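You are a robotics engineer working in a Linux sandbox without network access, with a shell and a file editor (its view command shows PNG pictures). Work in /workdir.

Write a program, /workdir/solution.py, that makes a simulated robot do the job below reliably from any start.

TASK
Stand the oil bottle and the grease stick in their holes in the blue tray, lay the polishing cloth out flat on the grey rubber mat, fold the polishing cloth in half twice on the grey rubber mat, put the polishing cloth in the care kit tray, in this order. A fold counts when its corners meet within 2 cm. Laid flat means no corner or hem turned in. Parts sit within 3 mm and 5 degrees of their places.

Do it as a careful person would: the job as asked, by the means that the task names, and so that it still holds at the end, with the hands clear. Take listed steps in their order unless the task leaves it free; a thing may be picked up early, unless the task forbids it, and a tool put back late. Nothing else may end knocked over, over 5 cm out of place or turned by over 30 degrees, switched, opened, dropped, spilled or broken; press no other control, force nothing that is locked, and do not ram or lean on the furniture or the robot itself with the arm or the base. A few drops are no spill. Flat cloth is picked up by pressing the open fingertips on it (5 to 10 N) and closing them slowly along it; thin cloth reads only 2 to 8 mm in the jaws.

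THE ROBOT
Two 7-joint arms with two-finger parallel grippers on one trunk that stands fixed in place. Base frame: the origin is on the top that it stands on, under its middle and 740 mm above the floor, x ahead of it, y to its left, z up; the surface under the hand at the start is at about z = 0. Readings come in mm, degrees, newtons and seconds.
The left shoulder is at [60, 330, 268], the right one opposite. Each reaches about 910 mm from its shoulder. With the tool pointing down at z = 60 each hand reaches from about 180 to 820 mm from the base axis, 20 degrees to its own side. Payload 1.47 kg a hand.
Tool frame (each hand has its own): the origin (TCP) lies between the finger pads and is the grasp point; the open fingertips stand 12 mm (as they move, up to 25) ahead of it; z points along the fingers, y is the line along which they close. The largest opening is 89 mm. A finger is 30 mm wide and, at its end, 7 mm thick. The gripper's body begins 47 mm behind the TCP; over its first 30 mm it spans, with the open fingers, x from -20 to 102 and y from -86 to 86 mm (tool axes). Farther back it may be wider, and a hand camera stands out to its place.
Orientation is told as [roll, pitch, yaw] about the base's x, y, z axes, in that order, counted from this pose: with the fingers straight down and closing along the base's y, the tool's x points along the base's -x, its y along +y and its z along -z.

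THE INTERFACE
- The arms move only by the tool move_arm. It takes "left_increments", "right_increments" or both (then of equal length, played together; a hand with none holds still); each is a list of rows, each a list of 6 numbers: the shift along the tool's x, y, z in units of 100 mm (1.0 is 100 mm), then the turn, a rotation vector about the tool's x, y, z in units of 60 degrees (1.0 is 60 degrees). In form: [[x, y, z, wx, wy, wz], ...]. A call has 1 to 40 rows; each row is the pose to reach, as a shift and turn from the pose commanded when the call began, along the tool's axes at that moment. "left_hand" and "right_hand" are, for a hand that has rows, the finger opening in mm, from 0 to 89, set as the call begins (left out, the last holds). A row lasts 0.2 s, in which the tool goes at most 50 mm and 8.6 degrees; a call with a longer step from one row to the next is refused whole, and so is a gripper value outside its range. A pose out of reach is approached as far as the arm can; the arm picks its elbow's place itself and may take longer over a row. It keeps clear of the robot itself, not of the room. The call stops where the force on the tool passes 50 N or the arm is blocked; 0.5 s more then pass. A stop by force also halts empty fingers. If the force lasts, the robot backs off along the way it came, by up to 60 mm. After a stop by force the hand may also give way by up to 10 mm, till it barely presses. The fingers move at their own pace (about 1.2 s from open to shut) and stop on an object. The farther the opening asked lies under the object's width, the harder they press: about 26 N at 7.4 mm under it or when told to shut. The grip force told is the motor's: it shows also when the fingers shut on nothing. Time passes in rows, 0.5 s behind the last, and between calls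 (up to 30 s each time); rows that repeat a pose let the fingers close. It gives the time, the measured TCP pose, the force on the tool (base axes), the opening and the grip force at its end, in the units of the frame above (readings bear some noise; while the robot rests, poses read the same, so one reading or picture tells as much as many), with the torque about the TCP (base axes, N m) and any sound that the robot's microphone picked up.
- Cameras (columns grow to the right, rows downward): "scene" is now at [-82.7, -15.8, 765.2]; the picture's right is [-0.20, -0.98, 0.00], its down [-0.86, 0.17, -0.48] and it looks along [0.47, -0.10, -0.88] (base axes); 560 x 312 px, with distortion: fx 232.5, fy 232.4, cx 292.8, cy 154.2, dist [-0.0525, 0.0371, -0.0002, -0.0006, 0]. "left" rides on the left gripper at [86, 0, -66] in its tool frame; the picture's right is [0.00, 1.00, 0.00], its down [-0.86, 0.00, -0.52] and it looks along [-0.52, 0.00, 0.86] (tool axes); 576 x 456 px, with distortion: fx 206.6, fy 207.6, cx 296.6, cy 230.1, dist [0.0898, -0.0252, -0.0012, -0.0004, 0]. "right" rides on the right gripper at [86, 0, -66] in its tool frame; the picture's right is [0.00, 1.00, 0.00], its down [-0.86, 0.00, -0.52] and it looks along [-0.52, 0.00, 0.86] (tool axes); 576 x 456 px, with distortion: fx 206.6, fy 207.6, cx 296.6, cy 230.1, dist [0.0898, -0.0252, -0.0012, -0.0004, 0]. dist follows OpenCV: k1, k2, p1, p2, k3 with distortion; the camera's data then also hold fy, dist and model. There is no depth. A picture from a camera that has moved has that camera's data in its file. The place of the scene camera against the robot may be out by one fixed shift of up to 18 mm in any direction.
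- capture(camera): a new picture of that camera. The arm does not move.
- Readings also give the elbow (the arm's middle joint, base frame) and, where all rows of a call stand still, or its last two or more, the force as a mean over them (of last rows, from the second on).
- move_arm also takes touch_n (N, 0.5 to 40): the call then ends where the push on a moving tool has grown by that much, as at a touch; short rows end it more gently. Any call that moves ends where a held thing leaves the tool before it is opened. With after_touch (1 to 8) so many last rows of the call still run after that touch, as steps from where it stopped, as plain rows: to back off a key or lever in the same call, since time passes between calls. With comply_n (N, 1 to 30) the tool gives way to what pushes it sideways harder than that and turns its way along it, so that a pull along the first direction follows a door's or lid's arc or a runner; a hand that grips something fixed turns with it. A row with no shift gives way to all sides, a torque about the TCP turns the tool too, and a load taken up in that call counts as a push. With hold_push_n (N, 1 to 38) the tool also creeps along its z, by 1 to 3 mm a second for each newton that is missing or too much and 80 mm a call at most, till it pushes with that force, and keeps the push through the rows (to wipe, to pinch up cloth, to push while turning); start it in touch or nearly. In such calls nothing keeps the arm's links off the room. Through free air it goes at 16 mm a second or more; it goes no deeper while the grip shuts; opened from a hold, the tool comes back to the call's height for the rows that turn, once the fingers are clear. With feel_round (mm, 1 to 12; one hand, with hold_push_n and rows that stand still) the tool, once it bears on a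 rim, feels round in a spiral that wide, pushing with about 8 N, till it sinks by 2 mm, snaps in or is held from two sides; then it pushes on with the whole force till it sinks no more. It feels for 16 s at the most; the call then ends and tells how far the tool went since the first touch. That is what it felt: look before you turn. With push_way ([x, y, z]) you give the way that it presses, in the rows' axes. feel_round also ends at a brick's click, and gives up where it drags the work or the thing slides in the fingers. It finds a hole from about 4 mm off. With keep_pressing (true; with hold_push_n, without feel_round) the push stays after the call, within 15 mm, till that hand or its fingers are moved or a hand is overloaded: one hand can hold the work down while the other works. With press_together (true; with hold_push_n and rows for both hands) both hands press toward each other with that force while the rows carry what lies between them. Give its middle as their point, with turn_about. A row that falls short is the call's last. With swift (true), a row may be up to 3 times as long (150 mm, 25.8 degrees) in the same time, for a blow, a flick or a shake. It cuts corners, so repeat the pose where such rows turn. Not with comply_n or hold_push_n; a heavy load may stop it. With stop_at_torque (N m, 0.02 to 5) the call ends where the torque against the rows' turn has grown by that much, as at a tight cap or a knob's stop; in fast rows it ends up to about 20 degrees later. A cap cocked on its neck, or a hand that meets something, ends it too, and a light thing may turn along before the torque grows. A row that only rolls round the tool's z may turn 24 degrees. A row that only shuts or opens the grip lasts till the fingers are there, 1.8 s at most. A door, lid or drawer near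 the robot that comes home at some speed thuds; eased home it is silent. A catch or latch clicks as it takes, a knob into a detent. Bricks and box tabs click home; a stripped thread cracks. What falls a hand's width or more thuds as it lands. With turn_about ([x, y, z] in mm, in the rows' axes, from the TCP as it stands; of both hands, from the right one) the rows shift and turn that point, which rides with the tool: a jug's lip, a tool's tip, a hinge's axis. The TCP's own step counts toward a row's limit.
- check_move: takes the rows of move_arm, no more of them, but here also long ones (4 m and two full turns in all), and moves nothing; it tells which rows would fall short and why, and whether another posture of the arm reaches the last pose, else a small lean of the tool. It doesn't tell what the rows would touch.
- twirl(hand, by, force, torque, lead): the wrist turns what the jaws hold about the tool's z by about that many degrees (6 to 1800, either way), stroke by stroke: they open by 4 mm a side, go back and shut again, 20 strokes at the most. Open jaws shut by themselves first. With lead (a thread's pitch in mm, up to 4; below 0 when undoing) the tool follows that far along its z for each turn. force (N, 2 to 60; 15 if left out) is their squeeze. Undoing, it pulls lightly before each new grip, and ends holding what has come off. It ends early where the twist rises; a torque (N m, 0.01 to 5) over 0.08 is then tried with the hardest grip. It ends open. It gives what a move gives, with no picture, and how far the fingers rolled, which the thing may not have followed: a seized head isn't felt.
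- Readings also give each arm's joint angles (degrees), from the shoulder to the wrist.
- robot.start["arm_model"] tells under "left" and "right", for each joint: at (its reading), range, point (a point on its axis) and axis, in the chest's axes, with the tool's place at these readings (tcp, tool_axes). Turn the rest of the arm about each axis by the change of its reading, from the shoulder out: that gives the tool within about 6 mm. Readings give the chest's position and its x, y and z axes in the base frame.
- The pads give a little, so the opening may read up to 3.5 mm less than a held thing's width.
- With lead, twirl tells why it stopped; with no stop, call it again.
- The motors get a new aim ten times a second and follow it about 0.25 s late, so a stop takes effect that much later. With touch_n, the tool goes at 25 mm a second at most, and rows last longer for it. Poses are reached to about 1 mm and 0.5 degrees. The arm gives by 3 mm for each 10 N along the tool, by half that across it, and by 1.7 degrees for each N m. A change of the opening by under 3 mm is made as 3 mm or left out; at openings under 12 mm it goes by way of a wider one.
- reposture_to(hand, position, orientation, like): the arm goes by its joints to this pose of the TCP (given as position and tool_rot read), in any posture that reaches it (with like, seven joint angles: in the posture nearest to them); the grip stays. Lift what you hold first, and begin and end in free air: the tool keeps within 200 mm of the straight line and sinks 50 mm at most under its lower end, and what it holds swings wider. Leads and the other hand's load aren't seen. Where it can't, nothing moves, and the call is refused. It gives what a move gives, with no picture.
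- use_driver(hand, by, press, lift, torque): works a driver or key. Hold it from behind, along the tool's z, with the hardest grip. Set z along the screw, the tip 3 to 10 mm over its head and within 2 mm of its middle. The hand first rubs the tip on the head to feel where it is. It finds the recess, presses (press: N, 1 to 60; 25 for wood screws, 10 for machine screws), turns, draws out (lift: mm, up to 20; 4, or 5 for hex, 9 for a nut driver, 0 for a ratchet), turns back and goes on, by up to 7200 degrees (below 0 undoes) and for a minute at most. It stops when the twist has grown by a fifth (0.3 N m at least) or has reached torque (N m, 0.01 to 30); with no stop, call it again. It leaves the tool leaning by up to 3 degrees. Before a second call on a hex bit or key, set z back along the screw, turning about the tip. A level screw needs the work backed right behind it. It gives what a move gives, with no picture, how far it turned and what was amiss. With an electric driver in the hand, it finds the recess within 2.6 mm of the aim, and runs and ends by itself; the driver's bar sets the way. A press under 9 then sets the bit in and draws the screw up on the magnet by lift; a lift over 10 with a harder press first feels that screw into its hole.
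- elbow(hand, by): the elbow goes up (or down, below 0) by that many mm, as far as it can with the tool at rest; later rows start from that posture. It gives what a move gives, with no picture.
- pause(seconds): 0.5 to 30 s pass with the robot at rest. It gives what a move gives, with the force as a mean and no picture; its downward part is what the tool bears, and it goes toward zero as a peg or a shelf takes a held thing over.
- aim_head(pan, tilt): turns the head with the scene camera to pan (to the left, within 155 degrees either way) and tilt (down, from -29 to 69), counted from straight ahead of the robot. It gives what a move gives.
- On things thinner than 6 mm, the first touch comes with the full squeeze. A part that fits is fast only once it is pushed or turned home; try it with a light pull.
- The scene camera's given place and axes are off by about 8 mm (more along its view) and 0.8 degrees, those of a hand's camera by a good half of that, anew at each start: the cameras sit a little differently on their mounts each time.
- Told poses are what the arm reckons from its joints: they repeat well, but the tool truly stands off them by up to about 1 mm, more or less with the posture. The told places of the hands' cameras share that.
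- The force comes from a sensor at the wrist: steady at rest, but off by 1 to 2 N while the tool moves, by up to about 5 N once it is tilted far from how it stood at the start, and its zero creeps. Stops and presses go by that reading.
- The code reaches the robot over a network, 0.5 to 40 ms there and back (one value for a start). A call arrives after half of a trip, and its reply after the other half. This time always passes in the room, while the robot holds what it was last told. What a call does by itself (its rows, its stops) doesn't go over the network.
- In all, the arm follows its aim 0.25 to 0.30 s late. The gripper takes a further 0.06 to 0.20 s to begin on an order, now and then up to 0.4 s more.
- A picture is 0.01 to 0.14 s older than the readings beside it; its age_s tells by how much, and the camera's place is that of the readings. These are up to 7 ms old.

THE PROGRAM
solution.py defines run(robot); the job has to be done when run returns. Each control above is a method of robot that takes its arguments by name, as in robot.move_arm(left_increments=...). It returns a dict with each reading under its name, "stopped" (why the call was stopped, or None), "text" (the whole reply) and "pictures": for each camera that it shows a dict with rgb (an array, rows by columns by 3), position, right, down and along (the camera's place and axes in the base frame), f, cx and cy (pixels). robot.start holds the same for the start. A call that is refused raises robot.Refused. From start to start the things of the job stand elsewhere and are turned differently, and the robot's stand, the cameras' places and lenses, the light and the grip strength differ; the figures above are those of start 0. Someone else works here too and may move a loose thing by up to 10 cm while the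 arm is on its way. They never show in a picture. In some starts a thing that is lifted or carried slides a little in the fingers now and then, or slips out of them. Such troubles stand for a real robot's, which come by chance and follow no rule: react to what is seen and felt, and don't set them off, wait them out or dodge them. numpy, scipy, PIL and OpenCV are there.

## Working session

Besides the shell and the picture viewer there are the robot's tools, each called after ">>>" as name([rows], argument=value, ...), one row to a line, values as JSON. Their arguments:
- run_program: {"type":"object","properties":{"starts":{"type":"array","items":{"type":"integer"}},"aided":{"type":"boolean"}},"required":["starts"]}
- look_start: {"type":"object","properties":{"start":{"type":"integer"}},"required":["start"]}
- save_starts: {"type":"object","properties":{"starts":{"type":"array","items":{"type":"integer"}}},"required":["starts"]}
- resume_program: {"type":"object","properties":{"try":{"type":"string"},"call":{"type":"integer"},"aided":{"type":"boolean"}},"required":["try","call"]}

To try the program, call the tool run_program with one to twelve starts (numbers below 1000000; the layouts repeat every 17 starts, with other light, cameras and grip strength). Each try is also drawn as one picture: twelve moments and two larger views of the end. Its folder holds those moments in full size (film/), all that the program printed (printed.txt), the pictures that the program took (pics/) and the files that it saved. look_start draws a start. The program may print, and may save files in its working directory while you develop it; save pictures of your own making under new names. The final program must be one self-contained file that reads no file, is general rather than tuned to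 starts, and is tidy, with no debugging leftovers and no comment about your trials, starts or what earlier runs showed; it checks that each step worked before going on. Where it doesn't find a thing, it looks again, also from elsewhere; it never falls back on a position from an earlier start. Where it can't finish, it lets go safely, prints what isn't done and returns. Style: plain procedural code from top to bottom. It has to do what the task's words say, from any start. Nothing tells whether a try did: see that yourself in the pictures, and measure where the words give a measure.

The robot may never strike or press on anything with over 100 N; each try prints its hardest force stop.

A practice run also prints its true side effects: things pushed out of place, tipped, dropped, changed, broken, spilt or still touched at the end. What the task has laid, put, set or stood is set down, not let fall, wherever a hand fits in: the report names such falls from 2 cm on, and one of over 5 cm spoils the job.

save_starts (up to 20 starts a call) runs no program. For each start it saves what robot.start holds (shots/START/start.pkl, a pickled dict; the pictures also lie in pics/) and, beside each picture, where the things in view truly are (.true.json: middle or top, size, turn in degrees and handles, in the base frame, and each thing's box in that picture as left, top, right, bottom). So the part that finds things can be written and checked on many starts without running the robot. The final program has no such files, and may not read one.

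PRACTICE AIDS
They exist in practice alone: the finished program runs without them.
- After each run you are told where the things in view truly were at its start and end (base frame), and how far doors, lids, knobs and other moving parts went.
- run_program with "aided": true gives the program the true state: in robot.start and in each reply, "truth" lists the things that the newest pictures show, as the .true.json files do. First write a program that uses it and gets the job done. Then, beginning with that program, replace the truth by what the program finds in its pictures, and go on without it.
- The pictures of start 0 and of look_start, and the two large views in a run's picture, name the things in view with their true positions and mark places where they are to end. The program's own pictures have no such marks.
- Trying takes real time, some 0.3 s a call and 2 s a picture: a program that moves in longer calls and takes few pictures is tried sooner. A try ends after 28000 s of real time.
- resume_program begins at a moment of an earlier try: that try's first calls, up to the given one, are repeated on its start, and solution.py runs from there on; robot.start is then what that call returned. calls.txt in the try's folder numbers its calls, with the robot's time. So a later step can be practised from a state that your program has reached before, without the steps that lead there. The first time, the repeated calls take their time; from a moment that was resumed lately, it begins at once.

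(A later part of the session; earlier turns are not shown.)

```bash
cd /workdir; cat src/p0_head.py
```

```text
"""Stow the oil bottle and the grease stick, then flatten, fold and stow the polishing cloth.

Lengths are in mm and angles in degrees, in the robot's base frame. A step that
finds it has not worked raises RuntimeError; its caller lets go, looks again and
starts over from what it sees.
"""
import itertools

import cv2
import numpy as np
from scipy.ndimage import gaussian_filter1d, map_coordinates, maximum_filter1d
from scipy.optimize import least_squares, minimize
from scipy.spatial.transform import Rotation

HANDS = ("left", "right")
OTHER = {"left": "right", "right": "left"}
SIDE = {"left": 1, "right": -1}
UP = np.array([0.0, 0.0, 1.0])
TOOL_DOWN = np.diag([-1.0, 1.0, -1.0])
TIP = 25.0                      # shut fingertips ahead of the TCP
CLEAR = 150.0                   # TCP height that clears everything on the table
HOVER = 82.0                    # how far above its grasp a hand clears a part
LOW, OVER_TRAY = 14.0, 46.0     # a carried part's foot above the table, and above the tray
APART = 225.0                   # hands this far apart cannot meet, however they are turned
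EASY_POSTURE = (-25, -10, 0, 115, 0, 75)
GRIPPER = np.array([(x, y, z) for x in (-15, 15) for half, z in ((35, 22), (45, -10), (70, -47)) for y in (-half, half)]
                   + [(x, y, -47) for x in (45, 75, 102) for y in (-30, 0, 30)])

MAT_SIZE, MAT_Z = (410.0, 370.0), 3.0
TRAY_SIZE, TRAY_Z, TRAY_FLOOR = (234.0, 294.0), 30.0, 4.0
STRIP_Z, HOLE_FLOOR, STRIP_OFFSET, HOLE_OFFSET, BAY_OFFSET = 27.0, 6.0, 115.0, 68.5, 30.0
BAY, CLOTH = 224.0, 330.0
FLAT_WIDTH = 265.0              # about how far apart the hands hold a hem

LAYER = 1.3
PATIENCE = 1500                 # s, after which the cloth is not taken up again to be flattened
PUSH = 9                        # N, of the fingertips on cloth

# Stances of the fingers at an edge of the cloth: how far inside it the inner one stands, and their gap.
# On the folded cloth it first draws the top layer back, as the bottom layer will lag when it is dragged.
PINCH = [(42, gap) for gap in (54, 38, 25, 14, 0)]
PINCH_FOLDED = [(40, 66), (50, 66)] + [(59, gap) for gap in (66, 49, 33, 18, 0)]
SMOOTH = [(64, gap) for gap in (40, 52, 64, 74)]
SMOOTH_LONG = [(72, gap) for gap in (20, 33, 46, 59, 72, 84)]
RIDGE_GAPS = (46, 35, 24, 12, 0)

# Ways of the fingertips, as distance toward the cloth's body and height above the mat.
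# They end a little above it, where a pinched edge has room to spring open.
DRAG = [(430, 440), (380, 330), (30, 50), (0, 30)]
TRAIL = [(310, 310), (280, 270), (20, 42), (0, 26)]
LAYS = [[(lead, 316), (lead - 45, 272), (20, 50), (0, 24)] for lead in (360, 332, 300)]
FOLD_LAYS = [[(lead, 170), (lead - 15, 150), (0.72 * lead, 130), (0.47 * lead, 94), (45, 43), (0, 24)] for lead in (320, 290, 260, 230)]
LANDING = [(40, 60), (39, 35), (29, 18), (11, 13), (0, 10)]
INTO_BAY = [(215, 56), (150, 56), (70, 46), (20, 32), (0, 22)]

# By the layers that a fold takes: the half turns that the hands may have, and the rolls with which they may lay it down.
FLIPS = {1: (0, 180), 2: (0,)}
ROLLS = {1: (0,), 2: (42, 35, 28, 20)}

# Outlines are rings (height from, radius from, height to, radius to, colour). The
# first of the colours is the one to search for, and lies about the key height.
PARTS = {
    "oil bottle": {
        "width": 32, "height": 94, "hole": 17.4, "colours": ("red", "yellow", "white"), "key height": 75,
        "outline": [(0, 15.8, 26.5, 15.8, "white"), (26.5, 15.8, 52, 15.8, "yellow"), (52, 15.8, 57, 15, "white"),
                    (57, 15, 65.5, 9, "white"), (65.5, 8.5, 76.7, 8.5, "red"), (76.7, 3.4, 94, 1.6, "red")]},
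    "grease stick": {
        "width": 22, "height": 64, "hole": 12.2, "colours": ("sky", "black"), "key height": 24,
        "outline": [(1.5, 10, 52.4, 10.3, "sky"), (52.4, 10.6, 64, 10.6, "black")]},
}

G = {}                          # the robot, its last reading and what has been found


# ---------------------------------------------------------------- geometry

def way(angle):
    return np.array([np.cos(np.radians(angle)), np.sin(np.radians(angle))])


def bearing(v):
    return np.degrees(np.arctan2(v[1], v[0]))


def wrap(angle):
    return (angle + 180) % 360 - 180


def length(v):
    return np.linalg.norm(v, axis=-1)


def unit(v):
    return v / np.maximum(length(v), 1e-9)[..., None]


def at(xy, z):
    xy = np.asarray(xy, float)[..., :2]
    return np.concatenate([xy, np.broadcast_to(z, xy.shape[:-1])[..., None]], -1)


def local(points, middle, angle):
    """Points of the table in the axes of something that lies at middle, turned by angle."""
    return (np.asarray(points)[..., :2] - middle) @ np.c_[way(angle), way(angle + 90)]


def beyond_mat(points):
    """How far points lie outside the mat; below zero inside it."""
    return (np.abs(local(points, *G["mat"])) - np.divide(MAT_SIZE, 2)).max(-1)


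def beyond_tray(points):
    return (np.abs(local(points, *G["tray"])) - np.divide(TRAY_SIZE[::-1], 2)).max(-1)


def turn(vector):
    return Rotation.from_rotvec(np.radians(vector)).as_matrix()


def leaning(direction, angle):
    """The turn that swings downward fingers toward a level direction."""
    return turn(angle * np.array([direction[1], -direction[0], 0.0]))


def tool(yaw):
    return turn(yaw * UP) @ TOOL_DOWN


# ---------------------------------------------------------------- reach

def azimuth(hand, p):
    return bearing(p[:2] - G["shoulder"][hand][:2])


def wrist_turn(hand, p, yaw):
    """Where the last joint stands in its travel, 0 to 360; it cannot pass those ends."""
    return SIDE[hand] * (yaw - azimuth(hand, p)) % 360


def overreach(hand, p, R, margin=0):
    """By how much the wrist would be too far from the shoulder or too near to it."""
    out = p - G["shoulder"][hand]
    wrist = out - 247 * R[:, 2] - 76 * unit(out - (out @ R[:, 2]) * R[:, 2])
    return max(length(wrist) - 635 + margin, 168 + margin - wrist[:2] @ unit(out[:2]), 0)


def lean_needed(hand, tip):
    """The least lean, outward or (below zero) inward, with which the fingertips reach tip."""
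    out = tip - G["shoulder"][hand]
    angles = np.array(sorted(np.arange(-46, 47, 2.0), key=abs))
    s, c = np.sin(np.radians(angles)), np.cos(np.radians(angles))
    radius = length(out[:2]) - (247 + TIP) * s - 76 * c
    height = out[2] + (247 + TIP) * c - 76 * s
    miss = np.maximum(np.maximum(np.hypot(radius, height) - 622, 172 - radius), 0)
    return angles[np.argmin(miss)], miss.min()


def tip_pose(hand, tip, yaw):
    """The pose with the fingertips at tip, upright where the arm allows."""
    R = leaning(way(azimuth(hand, tip)), lean_needed(hand, tip)[0]) @ tool(yaw)
    return tip - TIP * R[:, 2], R


def nearness(hand, tip):
    """By how much the fingertips are too near the robot's own body or the stowed parts."""
    cost = max(150 - length(tip[:2] - G["shoulder"][hand][:2]), 0) * (tip[2] < 200)
    cost += max(260 - length(tip[:2] - G["shoulder"][OTHER[hand]][:2]), 0)
    cost += max(170 - length(tip[:2]), 0)
    return cost + sum(max(120 - length(tip[:2] - place), 0) for place in G["stowed"].values()) * (tip[2] < 110) / 2


def strain(hand, tip):
    """How awkward a place is for a hand: its lean, and its nearness to what it must not touch."""
    lean, miss = lean_needed(hand, tip)
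    return abs(lean) + 3 * miss + nearness(hand, tip)


def yaw_cost(hand, tips, yaws):
    """How badly a run of poses suits the last joint, or swings the camera into something."""
    angles = np.unwrap([wrist_turn(hand, p, yaw) for p, yaw in zip(tips, yaws)], period=360)
    cost = 10 * max(14 - angles.min(), angles.max() - 346, 0) + np.abs(angles - 170).max() / 40
    for tip, yaw in zip(tips, yaws):
        camera = tip[:2] - 95 * way(yaw)
        cost += max(110 - length(camera), 0)
        cost += sum(max(130 - length(camera - G["shoulder"][h][:2]), 0) for h in HANDS)
        cost += sum(max(85 - length(camera - place), 0) for place in G["stowed"].values()) * (tip[2] < 70)
        if OTHER[hand] in G["holding"]:
            cost += max(170 - length(camera - pose_of(OTHER[hand])[0][:2]), 0)
    return cost


def best_yaw(hand, tips, yaws):
    """The fingers look alike after half a turn: give the first yaw in its better version."""
    return yaws[0] + min((0, 180), key=lambda k: yaw_cost(hand, tips, np.add(yaws, k)))


# ---------------------------------------------------------------- motion

def reading(hand, name):
    return G["reading"][hand + "_" + name]


def pose_of(hand):
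    R = Rotation.from_euler("xyz", reading(hand, "tool_rot"), degrees=True).as_matrix()
    return np.array(reading(hand, "position"), float), R @ TOOL_DOWN


def shifted(hand, by):
    p, R = pose_of(hand)
    return p + by, R


def yaw_and_lean(hand, p, R):
    axis = np.cross(-UP, R[:, 2])
    lean = unit(axis) * np.degrees(np.arctan2(length(axis), -R[2, 2]))
    turned = wrist_turn(hand, p, bearing(-(turn(lean).T @ R)[:, 0]))
    if np.allclose(p, pose_of(hand)[0]) and np.allclose(R, pose_of(hand)[1]):
        joint = reading(hand, "joint angles")[6] + 180
        turned = joint + wrap(turned - joint)
    return azimuth(hand, p) + SIDE[hand] * turned, lean


def between(hand, start, end, count, arc):
    """Poses from start to end, straight or in an arc about the shoulder, within the last joint's travel."""
    (p0, _), (p1, _) = start, end
    (yaw0, lean0), (yaw1, lean1) = yaw_and_lean(hand, *start), yaw_and_lean(hand, *end)
    centre = G["shoulder"][hand][:2]
    poses = []
    for t in np.arange(1, count + 1) / count:
        p = p0 + t * (p1 - p0)
        if arc:
            radius = (1 - t) * length(p0[:2] - centre) + t * length(p1[:2] - centre)
            p = at(centre + radius * way((1 - t) * azimuth(hand, p0) + t * azimuth(hand, p1)), p[2])
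        poses.append((p, turn(lean0 + t * (lean1 - lean0)) @ tool(yaw0 + t * (yaw1 - yaw0))))
    return poses


def increment(start, end):
    (p0, R0), (p1, R1) = start, end
    return np.r_[R0.T @ (p1 - p0) / 100, np.degrees(Rotation.from_matrix(R0.T @ R1).as_rotvec()) / 60]


def rows_needed(hand, start, end, step, arc):
    poses = [start] + between(hand, start, end, 12, arc)
    steps = np.array([increment(a, b) for a, b in zip(poses, poses[1:])])
    return max(1, int(np.ceil(12 * max(100 * length(steps[:, :3]).max() / step, 60 * length(steps[:, 3:]).max() / 8))))


def play(paths, grip=None, starts=None, **options):
    """Run one call's worth of poses for each hand, counted from its start or else from where it is."""
    for hand, poses in paths.items():
        options[hand + "_increments"] = [increment(starts[hand] if starts else pose_of(hand), pose).tolist() for pose in poses]
        if grip is not None:
            options[hand + "_hand"] = float(grip)
    try:
        G["reading"] = G["robot"].move_arm(**options)
    except G["robot"].Refused as refusal:
        raise RuntimeError("a move was refused: %s" % refusal)
    return G["reading"]["stopped"]


def move(goals, step=45, grip=None, rest=0, arc=False, exact=True, **options):
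    """Take the hands, in step, through their lists of poses. True if a touch ended the move."""
    goals = {hand: list(poses) for hand, poses in goals.items()}
    for _ in range(12):
        paths, stage = {hand: [] for hand in goals}, []
        starts = {hand: pose_of(hand) for hand in goals}
        for k, ends in enumerate(zip(*goals.values())):
            ends = dict(zip(goals, ends))
            count = max(rows_needed(hand, starts[hand], ends[hand], step, arc) for hand in goals)
            for hand in goals:
                paths[hand] += between(hand, starts[hand], ends[hand], count, arc)
            starts = ends
            stage += [k] * count
        paths = {hand: (poses + poses[-1:] * rest)[:40] for hand, poses in paths.items()}
        stopped = play(paths, grip, **options)
        grip, done = None, 40
        if stopped and "left the tool" in stopped:
            # Cloth that settles in the jaws is told in the same words as a loss.
            check_hold()
            done = int(stopped.split("row ")[1].split()[0]) - 1
        elif stopped and "touch_n" in options:
            return True
        elif stopped:
            raise RuntimeError("the arm was stopped: " + stopped)
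        elif exact:
            for hand, poses in paths.items():
                miss = increment(pose_of(hand), poses[-1])
                if 100 * length(miss[:3]) > 12 or 60 * length(miss[3:]) > 6:
                    raise RuntimeError("the %s hand fell short of its aim" % hand)
        if done >= len(stage):
            check_hold()
            return False
        goals = {hand: poses[stage[done]:] for hand, poses in goals.items()}
    raise RuntimeError("a move kept being stopped")


def in_reach(goals):
    """Whether the hands can go through their lists of poses, in step, from where they are."""
    rows = {}
    for hand, poses in goals.items():
        legs = [between(hand, *leg, 3, k == 0) for k, leg in enumerate(itertools.pairwise([pose_of(hand), *poses]))]
        rows[hand + "_increments"] = [increment(pose_of(hand), pose).tolist() for leg in legs for pose in leg]
    try:
        return "short" not in G["robot"].check_move(**rows)["text"]
    except G["robot"].Refused:
        return False


def check_hold():
    for hand, least in G["holding"].items():
        if reading(hand, "finger_gap") < least:
            raise RuntimeError("the %s hand lost its hold" % hand)


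def stay(hands, rows=1, grip=None, **options):
    return play({hand: [pose_of(hand)] * rows for hand in hands}, grip, **options)


def release(hands, gap):
    for hand in hands:
        G["holding"].pop(hand, None)
    stay(hands, 3, gap)


def parked(hand):
    """Off to the hand's own side, with its wrist turned much as it is."""
    angle = SIDE[hand] * 25
    turned = np.clip(reading(hand, "joint angles")[6] + 180, 60, 300)
    return at(G["shoulder"][hand][:2] + 380 * way(angle), 300), tool(angle + SIDE[hand] * turned)


def untwist(hand):
    """Park an arm anew whose shoulder has wound up toward the end of its travel."""
    joints = reading(hand, "joint angles")
    if abs(joints[0]) > 125 or abs(joints[2]) > 100:
        p, R = pose_of(hand)
        move({hand: [(at(p, max(p[2], 230)), R)]}, exact=False)
        p, R = parked(hand)
        try:
            G["reading"] = G["robot"].reposture_to(hand=hand, position=p.tolist(), orientation=[0, 0, float(bearing(-R[:, 0]))],
                                                   like=[*EASY_POSTURE, joints[6]])
        except G["robot"].Refused as refusal:
            print("The %s arm stays as it is: %s" % (hand, refusal))


def travel(goals, **options):
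    """Take empty hands to their poses over everything on the table; an idle hand makes room."""
    empty = [hand for hand in HANDS if hand not in G["holding"]]
    for hand in empty:
        if hand not in goals or length(goals[hand][0] - pose_of(hand)[0]) > 100:
            untwist(hand)
    travel_together({hand: parked(hand) for hand in empty if hand not in goals and length(pose_of(hand)[0] - parked(hand)[0]) > 30},
                    grip=89, exact=False)
    travel_together(goals, **options)


def in_turns(goals):
    """The groups in which hands go on their arcs to their goals: together, unless they would meet."""
    if len(goals) < 2:
        return [list(goals)] if goals else []
    left, right = (np.array([p[:2] for p, _ in between(hand, pose_of(hand), goals[hand], 16, True)]) for hand in HANDS)
    choices = [(length(left - right).min() + 10, [HANDS]),
               (min(length(left - right[0]).min(), length(left[-1] - right).min()), [["left"], ["right"]]),
               (min(length(right - left[0]).min(), length(right[-1] - left).min()), [["right"], ["left"]])]
    return max(choices, key=lambda choice: min(choice[0], APART + 20))[1]


def travel_together(goals, **options):
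    routes = {}
    for hand, (p1, R1) in goals.items():
        p0, R0 = pose_of(hand)
        floor = CLEAR if length(increment((p0, R0), (at(p1, p0[2]), R1))) > 0.7 else 0
        if p0[2] < max(floor, 80) - 10:
            move({hand: [(at(p0, max(floor, 80)), R0)]}, exact=False)
        routes[hand] = [(at(p1, max(p1[2], floor)), R1), (p1, R1)]
    for hands in in_turns(goals):
        move({hand: routes[hand] for hand in hands}, arc=True, **options)


def let_go():
    """Set down whatever is still in the fingers, open them and draw the hands up."""
    holding = [hand for hand in G["holding"] if reading(hand, "finger_gap") >= G["holding"][hand]]
    G["holding"].clear()

    def to_height(hands, z, inward=0, **options):
        if hands:
            shift = inward * (G["mat"][0] - np.mean([pose_of(hand)[0][:2] for hand in hands], 0)) if inward else 0
            move({hand: [(at(pose_of(hand)[0][:2] + shift, z), pose_of(hand)[1])] for hand in hands}, exact=False, **options)

    def open_and_leave(hand):
        if pose_of(hand)[0][2] < CLEAR:
            stay([hand], 3, max(50, reading(hand, "finger_gap")))
            to_height([hand], CLEAR)

    steps = [lambda: to_height([hand for hand in holding if pose_of(hand)[0][2] > 130], 130, inward=0.6),
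             lambda: to_height([hand for hand in holding if pose_of(hand)[0][2] > 60], 45, step=5, touch_n=4),
             *(lambda hand=hand: open_and_leave(hand) for hand in HANDS)]
    for step in steps:
        try:
            step()
        except RuntimeError as trouble:
            print("While letting go:", trouble)
```

```bash
cd /workdir; cat src/p3_cloth.py
```

```text
# ---------------------------------------------------------------- pinching and carrying cloth

def fingertips(hand):
    p, R = pose_of(hand)
    return p + TIP * R[:, 2]


def yaw_now(hand):
    return yaw_and_lean(hand, *pose_of(hand))[0]


def tips_ahead(gap):
    return np.interp(gap, (0, 25, 40, 55, 70, 89), (24.6, 25.3, 24.4, 22.1, 18.8, 12.3))


def load_of(hand):
    """The force in N and the torque in N mm on a hand, in its tool's axes."""
    return np.array([reading(hand, "contact_force"), np.multiply(reading(hand, "torque"), 1000)]) @ pose_of(hand)[1]


def evening_roll(hand):
    """The roll that makes the two fingertips of a pressing hand bear alike. One that bears little slides over cloth."""
    force, torque = load_of(hand) - G["unloaded"][hand]
    gap = reading(hand, "finger_gap")
    moment = torque[0] + tips_ahead(gap) * force[1]
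    return moment * (0.0012 + 0.8 / (gap / 2 + 3.5) ** 2) if gap > 5 else 0


def work_pressed(paths, gap=None, most=0.3):
    """Go on pressing, and take each hand from the first of its poses through the others."""
    rolls = {hand: turn((np.clip(evening_roll(hand), -most, most), 0, 0)) for hand in paths}
    play({hand: [(p, R @ rolls[hand]) for p, R in poses[1:]] for hand, poses in paths.items()}, gap,
         {hand: poses[0] for hand, poses in paths.items()}, hold_push_n=PUSH)


def press_on(hands):
    """From just above the cloth, press on it with both fingertips of each hand."""
    G["unloaded"] = {hand: load_of(hand) for hand in hands}
    for _ in range(3):
        stay(hands, 6, hold_push_n=PUSH)
        if min(G["unloaded"][hand][0, 2] - load_of(hand)[0, 2] for hand in hands) > PUSH / 2:
            break
    else:
        raise RuntimeError("the fingertips met nothing to press on")
    for _ in range(3):
        if max(abs(evening_roll(hand)) for hand in hands) < 0.25:
            break
        work_pressed({hand: [pose_of(hand)] * 3 for hand in hands}, most=0.8)


def jaws_pose(hand, grip, depth, gap, z, stack=0):
    """Fingers astride an edge, with their tips at height z and the inner one a depth inside it, whatever the gap.

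    The outer finger is held lower by the stack under the inner one.
    """
    edge, inward, yaw = grip
    tilt = leaning(inward, np.degrees(np.arctan2(stack, max(gap, 12) + 7)))
    pitched = (tool(yaw) @ turn((0, pitch, 0)) for pitch in sorted(range(-32, 33, 4), key=abs))
    R = tilt @ min(pitched, key=lambda R: overreach(hand, at(edge + depth / 2 * inward, MAT_Z + TIP), R, 10))
    return at(edge + (depth - max(gap, 3) / 2) * inward, z) - tips_ahead(gap) * R[:, 2], R


def press_and_slide(grips, stances, above, stacks):
    """Come down on the cloth, and work the fingers through stances: each the inner one's depth, and the gap."""
    move({hand: [jaws_pose(hand, grip, *stances[0], ground_height(grip[0] + stances[0][0] * grip[1]) + above + rise, stacks[hand])
                 for rise in (45, 16, 0)] for hand, grip in grips.items()}, step=25, rest=2)
    press_on(grips)
    for before, after in itertools.pairwise(np.array(stances, float)):
        work_pressed({hand: [jaws_pose(hand, grip, *stance, 0, stacks[hand]) for stance in (before, (before + after) / 2, after)]
                      for hand, grip in grips.items()}, after[1])


def take_up(hands):
    """Lift what has been pinched a little. The arms spring back from pressing, and longer moves are true again."""
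    G["holding"].update(dict.fromkeys(hands, 1.0))
    lifted = {hand: [shifted(hand, 14 * UP)] for hand in hands}
    try:
        move(lifted, rest=1)
    except RuntimeError:
        check_hold()
        move(lifted, step=5, rest=1)


def hover_for_pinch(grips, stances=PINCH):
    travel({hand: jaws_pose(hand, grip, *stances[0], 90) for hand, grip in grips.items()}, grip=stances[0][1], rest=1, exact=False)


def on_one_level(picture, grip, depth, gap):
    """A grip on an edge that is still there, moved inward until its outer finger has no step to climb."""
    edge, inward, yaw = grip
    inside, outside = (colour(picture, "yellow", at(edge + np.outer(run, inward), MAT_Z)) for run in ((25, 35, 45), (-15, -22, -30)))
    if inside.max() < 0.5 or outside.min() > 0.5 and beyond_mat(edge) < -10:
        raise RuntimeError("the cloth is no longer where it was")
    for shift in range(0, 60, 3):
        finger = edge + (shift + depth - gap - 4) * inward + np.outer((-8, 8), way(bearing(inward) + 90))
        table = sum(colour(picture, name, at(finger - 8 * inward, 0)) for name in ("green", "yellow")) > 0.5
        if np.where(table | (beyond_mat(finger) < 0), ground_height(finger), -1).max() >= ground_height(edge + (shift + depth) * inward):
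            return edge + shift * inward, inward, yaw
    raise RuntimeError("there is no room for a finger beside the cloth")


def close_on(grips, picture_of, above, stack=LAYER, stances=PINCH):
    """Pinch the cloth at each hand's (edge, inward, yaw), if the pictures show its edge there."""
    level = {hand: on_one_level(picture_of[hand], grip, *stances[0]) for hand, grip in grips.items()}
    # A grip that has moved far inward has both of its fingers on the cloth.
    press_and_slide(level, stances, above, {hand: stack * (length(level[hand][0] - grips[hand][0]) < 13) for hand in grips})
    G["inward"].update({hand: bearing(inward) - yaw for hand, (_, inward, yaw) in grips.items()})
    take_up(grips)


def pinch_corners(grips):
    """Take a corner with each hand, after a close look at it."""
    hover_for_pinch(grips)
    pictures = {hand: capture(hand) for hand in grips}
    for hand, (corner, inward, yaw) in grips.items():
        seen = tip_near(pictures[hand], corner, inward, 25)
        grips[hand] = (corner if seen is None else seen, inward, yaw)
    close_on(grips, pictures, 8)


def smooth(grips, stances=SMOOTH):
    """Press the outer finger on the cloth just inside its edge, and draw it outward."""
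    travel({hand: jaws_pose(hand, grip, *stances[0], 58) for hand, grip in grips.items()}, grip=stances[0][1], rest=1, exact=False)
    press_and_slide(grips, stances, 10, dict.fromkeys(grips, 0))
    move({hand: [shifted(hand, 60 * UP)] for hand in grips})


def landing(hand, spot, shift):
    """The cost and the poses of bringing shut fingertips down on a spot, aslant in the direction of a shift."""
    tip = at(spot, ground_height(spot))
    yaw = best_yaw(hand, [tip], [bearing(shift) + 90])
    p, R = tip_pose(hand, tip, yaw)
    poses = [(p + at(-back * unit(shift), height + 15 * length(R[:2, 2])), R) for back, height in LANDING]
    return strain(hand, tip) + yaw_cost(hand, [tip], [yaw]), poses


def stroke(strokes):
    """Press each hand's shut fingertips on its spot of the cloth, and draw them along its shift."""
    ways = {hand: landing(hand, *strokes[hand])[1] for hand in strokes}
    travel({hand: poses[0] for hand, poses in ways.items()}, grip=0, rest=1, exact=False)
    move({hand: poses[1:] for hand, poses in ways.items()}, step=15, rest=1)
    press_on(strokes)
    shares = np.r_[np.linspace(0, 1, 2 + int(max(length(shift) for _, shift in strokes.values()) / 4)), 1]
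    work_pressed({hand: [shifted(hand, at(share * shift, 0)) for share in shares] for hand, (_, shift) in strokes.items()})
    move({hand: [shifted(hand, 60 * UP)] for hand in strokes})


def grip_now(hand):
    """The edge that a hand holds, as it will lie when it is flat again."""
    inward = way(yaw_now(hand) + G["inward"][hand])
    return fingertips(hand)[:2] - (PINCH[-1][0] - 1.5) * inward, inward, yaw_now(hand)


def set_free(hands):
    """Let the held corners spring open, and smooth them down."""
    grips = {hand: grip_now(hand) for hand in hands}
    release(hands, 45)
    smooth(grips)


def poses_along(hand, tips, yaws):
    """Poses for the fingertips' way on from where they are; the wrist stops short of its travel's ends."""
    turns = [wrist_turn(hand, p, yaw) for p, yaw in zip([fingertips(hand), *tips], [yaw_now(hand), *yaws])]
    turns = np.clip(np.unwrap(turns, period=360)[1:], 10, 350)
    return [tip_pose(hand, tip, azimuth(hand, tip) + SIDE[hand] * turned) for tip, turned in zip(tips, turns)]


def way_along(profile, origin, body):
    return [at(origin + s * body, MAT_Z + z) for s, z in profile]


def hem_between(left, right):
    """A line between the hands: its middle, the bearing that it faces and its width."""
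    return (left + right) / 2, wrap(bearing(left - right) - 90), length((left - right)[:2])


def hem_ends(hand, middles, facings, width):
    return [middle + at(SIDE[hand] * width / 2 * way(facing + 90), 0) for middle, facing in zip(middles, facings)]


def hem_cost(middles, facing, width):
    """How awkward it is to carry a hem through these places; the arms must not come to cross."""
    ends = {hand: hem_ends(hand, middles, [facing] * len(middles), width) for hand in HANDS}
    cost = (facing / 15) ** 2 + 3 * max(abs(facing) - 60, 0)
    for hand in HANDS:
        strains = [strain(hand, tip) for tip in ends[hand]]
        cost += max(strains) + strains[-1] + 2 * max(10 - beyond_tray(ends[hand]).min(), 0)
    return cost


def carry_hem(middles, facing=None, width=None, step=30, **options):
    """Carry what both hands hold through these places. It turns and widens on the way to the first."""
    start, facing_now, width_now = hem_between(*map(fingertips, HANDS))
    turned = 0 if facing is None else wrap(facing - facing_now)
    shares = np.linspace(0, 1, int(abs(turned) / 15) + 2)[1:]
    middles = [start + share * (middles[0] - start) for share in shares] + list(middles[1:])
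    turns = turned * np.r_[shares, np.ones(len(middles) - len(shares))]
    ends = {hand: hem_ends(hand, middles, facing_now + turns, width or width_now) for hand in HANDS}
    return move({hand: poses_along(hand, ends[hand], yaw_now(hand) + turns) for hand in HANDS}, step=step, **options)


def plan_hem(ends, middles, facing):
    """The cost and the grips of taking a hem by its corners and carrying it through these places.

    The cloth's body lies to the left of the way from the first end to the second.
    """
    body = way(bearing(ends[1] - ends[0]) + 90)
    corners = dict(zip(HANDS, sorted(ends, key=lambda end: -end[1])))
    middle, facing_now, width = hem_between(*corners.values())
    width -= CLOTH - FLAT_WIDTH
    cost = hem_cost([at(middle + 30 * body, MAT_Z)], facing_now, width) + abs(facing - facing_now) / 10
    grips = {}
    for hand, corner in corners.items():
        outward = SIDE[hand] * way(facing_now + 90)
        inward, yaw = unit(body - outward), bearing(-outward - body)
        tips = [at(corner + 30 * inward, MAT_Z), *hem_ends(hand, middles, [facing] * len(middles), width)]
        yaws = yaw + np.r_[0, np.full(len(middles), facing - facing_now)]
        # The cameras go on the outside where they can.
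        costs = [yaw_cost(hand, tips, yaws), yaw_cost(hand, tips, yaws + 180) + 20]
        grips[hand] = (corner, inward, yaw + 180 * np.argmin(costs))
        pitch = np.degrees(length(jaws_pose(hand, grips[hand], *PINCH[0], MAT_Z)[1][:2, 2]))
        cost += min(costs) + strain(hand, tips[0]) + 4 * pitch
    return cost + hem_cost(middles, facing, width), grips


def side_of(ends):
    """Whether the cloth's body lies ahead of this hem (1) or behind it (-1)."""
    return 1 if ends[0][1] > ends[1][1] else -1


def lift_hem(body, slack):
    """Peel the cloth off the table, rising toward its body so as not to drag it."""
    middle, _, width = hem_between(*map(fingertips, HANDS))
    carry_hem(way_along([(20, 45), (50, 130), (110, 320)], middle[:2], body), width=max(width - slack, min(width, APART)), step=40)


def stretch():
    """Draw the hands apart, in front of the robot, until the cloth between them is taut. Gives their distance."""
    middle = at(np.mean([G["shoulder"][hand] for hand in HANDS], 0)[:2] + (340, 0), 340)
    carry_hem([middle], 0, rest=2)
    if not carry_hem([middle], 0, 470, step=5, touch_n=3):
        raise RuntimeError("the cloth did not come taut")
    move({hand: [pose_of(hand)] for hand in HANDS}, rest=1)
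    return hem_between(*map(fingertips, HANDS))[2] - 8


def square_hands(side, width):
    """Turn each hand to suit a corner of the hem that they hold, with the cloth's body on this side of it."""
    carry_hem([hem_between(*map(fingertips, HANDS))[0]], width=width - 30)
    move({hand: poses_along(hand, [fingertips(hand)], [bearing((side, -SIDE[hand])) - G["inward"][hand]]) for hand in HANDS})


# ---------------------------------------------------------------- laying the cloth out flat

def off_table(points):
    spots = at(points, 0)
    table = colour(G["survey"], "green", spots) + colour(G["survey"], "yellow", spots) > 0.5
    return np.where(table | (beyond_mat(points) < 0), 0, 60) + np.maximum(70 - beyond_tray(points), 0)


def pinch_edge(picture, outline):
    """Take the cloth by its edge, best a hand's width along a hem from a flat corner."""
    inward, unlikely = inward_of(outline, 20), np.full(len(outline), 40.0)
    for tip, sign, run in itertools.product(tips_of(picture, outline), (1, -1), range(80, 130)):
        k = (tip["index"] + sign * run) % len(outline)
        unlikely[k] = min(unlikely[k], tip["fault"] + 3 * max(run - length(outline[k] - tip["place"]), 0) + abs(run - 105) / 5)
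    unlikely += np.abs(bends(outline)) / 5 + G["dice"].uniform(0, 6, len(outline))

    def grip(hand, k, slant):
        closing = way(bearing(inward[k]) + slant)
        return outline[k], closing, best_yaw(hand, [at(outline[k], 0)], [bearing(closing) + 90])

    def cost(choice):
        hand, k, _ = choice
        tip = at(outline[k] + 30 * inward[k], MAT_Z)
        return (unlikely[k] + 1.5 * strain(hand, tip) + yaw_cost(hand, [tip], [grip(*choice)[2]])
                + off_table(outline[[k]] - 15 * inward[k])[0] / 2 - 4 * SIDE[hand])
    hand, k, slant = min(itertools.product(HANDS, range(0, len(outline), 10), (-28, 28)), key=cost)
    grips = {hand: grip(hand, k, slant)}
    hover_for_pinch(grips)
    close_on(grips, {hand: capture(hand)}, 20)


def pinch_top(outline):
    """Take only the top layer of folded cloth, off its middle."""
    box = box_of(outline)
    spot = box.mean(0) + G["dice"].choice((-1, 1), 2) * (0.22, 0.1) @ (box[1:3] - box[:2])
    hand, along = min(HANDS, key=lambda hand: strain(hand, at(spot, MAT_Z))), bearing(box[1] - box[0])
    grips = {hand: (spot - 15 * way(along), way(along), 0, best_yaw(hand, [at(spot, 0)], [along]) - along)}
    travel({hand: ridge_pose(grips[hand], RIDGE_GAPS[0], 70)}, grip=RIDGE_GAPS[0])
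    press_down(grips, RIDGE_GAPS[0], 20)
    close_ridge(grips)
    take_up(grips)


def drag_out(hand):
    """Let the cloth hang from one hand and trail it out, so that a corner comes to lie at its far end."""
    def cost(choice):
        end, body = choice[0], way(SIDE[hand] * choice[1])
        tails = end + np.outer((0, 250, 350, 450), body)
        return (sum(strain(hand, tip) for tip in way_along(DRAG[::3], end, body)) + off_table(tails).sum()
                + sum(strain(OTHER[hand], at(tail, MAT_Z)) for tail in tails[1:])
                + abs(choice[1] + 90) / 5 + length(tails[2] - G["mat"][0]) / 20)
    end, angle = min(itertools.product(grid(G["mat"][0], 240, 40).reshape(-1, 2), range(-135, -44, 15)), key=cost)
    body = way(SIDE[hand] * angle)
    tips = [at(fingertips(hand), 300)] + way_along(DRAG, end, body)
    move({hand: [tip_pose(hand, tips[0], yaw_now(hand))]
          + [tip_pose(hand, tip, azimuth(hand, tip) + SIDE[hand] * 150) for tip in tips[1:]]}, step=35)
    return end + 300 * body


def pinch_tip(hand, near, score):
    """Look at the cloth about a place and take the tip that scores best. The other hand lets go if it is in the way."""
    picture, outline = look_at_cloth(hand, near, 240)
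    tips = [] if outline is None else tips_of(picture, outline)
    if not tips:
        raise RuntimeError("no corner of the cloth was seen")
    free = [tip for tip in tips if length(tip["place"] + 30 * tip["inward"] - fingertips(OTHER[hand])[:2]) > APART - 25]
    if not free:
        release([OTHER[hand]], 50)
    best = max(free or tips, key=lambda tip: score(tip["place"]) - min(tip["fault"], 30))
    corner, inward = best["place"], best["inward"]
    pinch_corners({hand: (corner, inward, best_yaw(hand, [at(corner + 30 * inward, 0)], [bearing(inward) + 90]))})
    return inward


def trail_out(width):
    """Lay what hangs between the hands toward the robot, with its lowest tip on the mat."""
    def cost(choice):
        end, facing = choice
        lowest = end + np.outer((200, 310), way(facing))
        return (hem_cost(way_along(TRAIL[::3], end, way(facing)), facing, width)
                + off_table(lowest).sum() + np.clip(beyond_mat(lowest) + 40, 0, 60).sum() / 3
                + sum(strain(hand, at(lowest[1], MAT_Z)) for hand in HANDS))
    end, facing = min(itertools.product(grid(G["mat"][0], 240, 40).reshape(-1, 2), range(-60, 61, 20)), key=cost)
    carry_hem(way_along(TRAIL, end, way(facing)), facing, width)
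    return end, way(facing)


def plan_lay(side, width):
    """The cost, way and facing of the best lay on the mat, with the body ahead of the hem (1) or behind it (-1)."""
    middle, angle = G["mat"]
    plans = []
    for facing, shift, lay in itertools.product(wrap(angle + np.arange(0, 360, 90)), (-25, 0, 25), LAYS):
        end = middle + shift * way(angle) - side * (width / 2 - 8) * way(facing)
        middles = way_along(lay, end, side * way(facing))
        plans.append((hem_cost(middles[::3], facing, width) + abs(shift) / 3 - lay[0][0] / 4, middles, facing))
    return min(plans, key=lambda plan: plan[0])


def lay_flat(side, width):
    _, middles, facing = plan_lay(side, width)
    carry_hem(middles[:1], facing, width, rest=3)
    carry_hem(middles[1:], facing, width)
    G["cloth"], G["last hem"] = G["mat"][0], middles[-1][:2]
    set_free(HANDS)


def shake_out(picture, outline):
    """From any heap, get to two neighbouring corners: what hangs lowest is a corner."""
    folded = 0.8 * area(box_of(outline)) < area(outline) < 0.62 * CLOTH ** 2
    if folded and (beyond_mat(outline).max() < 30 or in_bay(outline)):
        pinch_top(outline)
    else:
        pinch_edge(picture, outline)
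    G["cloth"] = None
    for _ in range(6):
        if len(G["holding"]) == 1:
            older, = G["holding"]
            tail, held = drag_out(older), fingertips(older)[:2]
            pinch_tip(OTHER[older], tail, lambda tip: length(tip - held))
            if older in G["holding"]:
                lift_hem(np.zeros(2), 30)
                width = stretch()
            continue
        end, body = trail_out(width)
        held = fingertips(OTHER[older])[:2]
        release([older], 50)
        inward = pinch_tip(older, end + 170 * body, lambda tip: (tip - end) @ body - max(270 - length(tip - held), 0))
        older = OTHER[older]
        if older in G["holding"]:
            ahead = way(hem_between(*map(fingertips, HANDS))[1])
            side = np.sign(inward @ ahead)
            lift_hem(side * ahead, 30)
            width = stretch()
            if 240 < width < 320:
                square_hands(side, width)
                return lay_flat(side, stretch())
    raise RuntimeError("no two neighbouring corners were found")


def plan_relay(picture, outline):
    """The grips and the side of the best hem that looks whole and flat, or None.

    A hem that is turned in looks much the same, and stays so in the fingers: the one held last has to wait its turn.
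    """
    plans = []
    for a, b in itertools.permutations(tips_of(picture, outline), 2):
        ends = np.array([a["place"], b["place"]])
        edge = np.roll(outline, -a["index"], 0)[:(b["index"] - a["index"]) % len(outline)]
        crooked = np.abs(local(edge, ends[0], bearing(ends[1] - ends[0]))[:, 1]).max()
        short = abs(length(ends[1] - ends[0]) - CLOTH)
        if short < 35 and crooked < 25 and max(a["fault"], b["fault"]) < 25 and abs(ends[1, 1] - ends[0, 1]) > 110:
            side = side_of(ends)
            _, middles, facing = plan_lay(side, FLAT_WIDTH)
            cost, grips = plan_hem(ends, middles[::3], facing)
            cost += 250 * (G["last hem"] is not None and length(ends.mean(0) - G["last hem"]) < 90)
            plans.append((cost / 4 + short + crooked + a["fault"] + b["fault"] + G["dice"].uniform(0, 8), grips, side))
    if plans:
        travel({})
    for _, grips, side in sorted(plans, key=lambda plan: plan[0]):
        if in_reach({hand: [jaws_pose(hand, grip, *PINCH[0], z) for z in (CLEAR, MAT_Z)] for hand, grip in grips.items()}):
            return grips, side
    return None


def lay_again(grips, side):
    pinch_corners(grips)
    lift_hem(side * way(hem_between(*map(fingertips, HANDS))[1]), 5)
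    lay_flat(side, stretch())


def smooth_corner(corner, inward):
    """Look closely at a corner from the side, and stroke it out if it is bent. True if it then lies flat."""
    def cost(choice):
        return strain(choice[0], spot) + yaw_cost(choice[0], [spot], [choice[1]])
    spot = at(corner + 30 * inward, MAT_Z)
    hand, yaw = choice = min(itertools.product(HANDS, bearing(inward) + np.array([-90, 90])), key=cost)
    if cost(choice) > 50:
        return corner_seen(look_down(hand, corner + 60 * inward, 240), corner, inward)[1] < 15
    for stances in (SMOOTH, SMOOTH_LONG, SMOOTH, None):
        travel({hand: tip_pose(hand, at(corner + 15 * inward - 20 * way(yaw), 80), yaw)}, grip=89, exact=False)
        corner, fault = corner_seen(capture(hand), corner, inward)
        if fault < 6 or stances is None:
            return fault < 10
        smooth({hand: (corner, inward, yaw)}, stances)


def slack_lines(outline):
    """The lines across nearly flat cloth that are too short, worst first: each its slack, and the strokes that draw them out."""
    box = box_of(outline)
    if area(outline) < 0.84 * CLOTH ** 2 or np.abs(sides_of(box) - CLOTH).max() > 35:
        return []
    lines = []
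    for k, share in itertools.product((0, 1), (0.13, 0.31, 0.5, 0.69, 0.87)):
        origin, along, size = box[k] + share * (box[k - 1] - box[k]), unit(box[k + 1] - box[k]), sides_of(box)[k]
        run, aside = local(outline, origin, bearing(along)).T
        dents = [depth[(np.abs(aside) < 10) & (depth < 60)] for depth in (run, size - run)]
        if min(map(len, dents)):
            dents = np.array([np.median(dent) for dent in dents])
            short = CLOTH + 3 - size + dents.sum()
            pulls = short * (dents + 2) / (dents + 2).sum() + 3
            ends = [(origin + (dents[0] + 14) * along, -pulls[0] * along), (origin + (size - dents[1] - 14) * along, pulls[1] * along)]
            if short > 6:
                # Near a corner the fingers may come down on the wrinkle itself.
                lines.append((short * (1 if 0.2 < share < 0.8 else 0.7), ends))
    return sorted(lines, key=lambda line: -line[0])


def share_out(ends):
    """Which hand makes which of two strokes, or None if they cannot be made."""
    plans = []
    for strokes in (dict(zip(HANDS, ends)), dict(zip(HANDS, ends[::-1]))):
        costs, ways = zip(*(landing(hand, *strokes[hand]) for hand in HANDS))
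        crossing = sum(SIDE[hand] * -azimuth(hand, strokes[hand][0]) for hand in HANDS) / 20
        plans.append((max(costs) + crossing + arms_crowding({hand: poses[-1] for hand, poses in zip(HANDS, ways)}), strokes, ways))
    cost, strokes, ways = min(plans, key=lambda plan: plan[0])
    return strokes if cost < 48 and in_reach({hand: poses[::4] for hand, poses in zip(HANDS, ways)}) else None


def pull_out():
    """Draw the slack out of the cloth for as long as that helps. Gives the last picture and outline."""
    before = np.inf
    while True:
        picture, outline = find_cloth()
        lines = slack_lines(outline)
        slack = sum(short for short, _ in lines)
        strokes = slack < before - 4 and next(filter(None, (share_out(ends) for _, ends in lines)), None)
        if not strokes:
            return picture, outline
        worked(1, stroke, strokes)
        before = slack


def lies_spread(corners):
    return corners is not None and np.abs(sides_of(corners) - CLOTH - 3).max() < 12 and beyond_mat(corners).max() < 10


def flatten():
    relays = 0
    while True:
        picture, outline = pull_out()
        corners = corners_of(outline)
        if lies_spread(corners):
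            if all(smooth_corner(corner, unit(corners.mean(0) - corner)) for corner in corners):
                G["folds"] = 0
                return
            picture, outline = find_cloth()
        if G["reading"]["t"] > PATIENCE:
            raise TimeoutError("the cloth would not lie flat")
        plan = relays < 3 and area(outline) > 0.6 * CLOTH ** 2 and plan_relay(picture, outline)
        relays = relays + 1 if plan else 0
        if plan:
            lay_again(*plan)
        else:
            shake_out(picture, outline)
```

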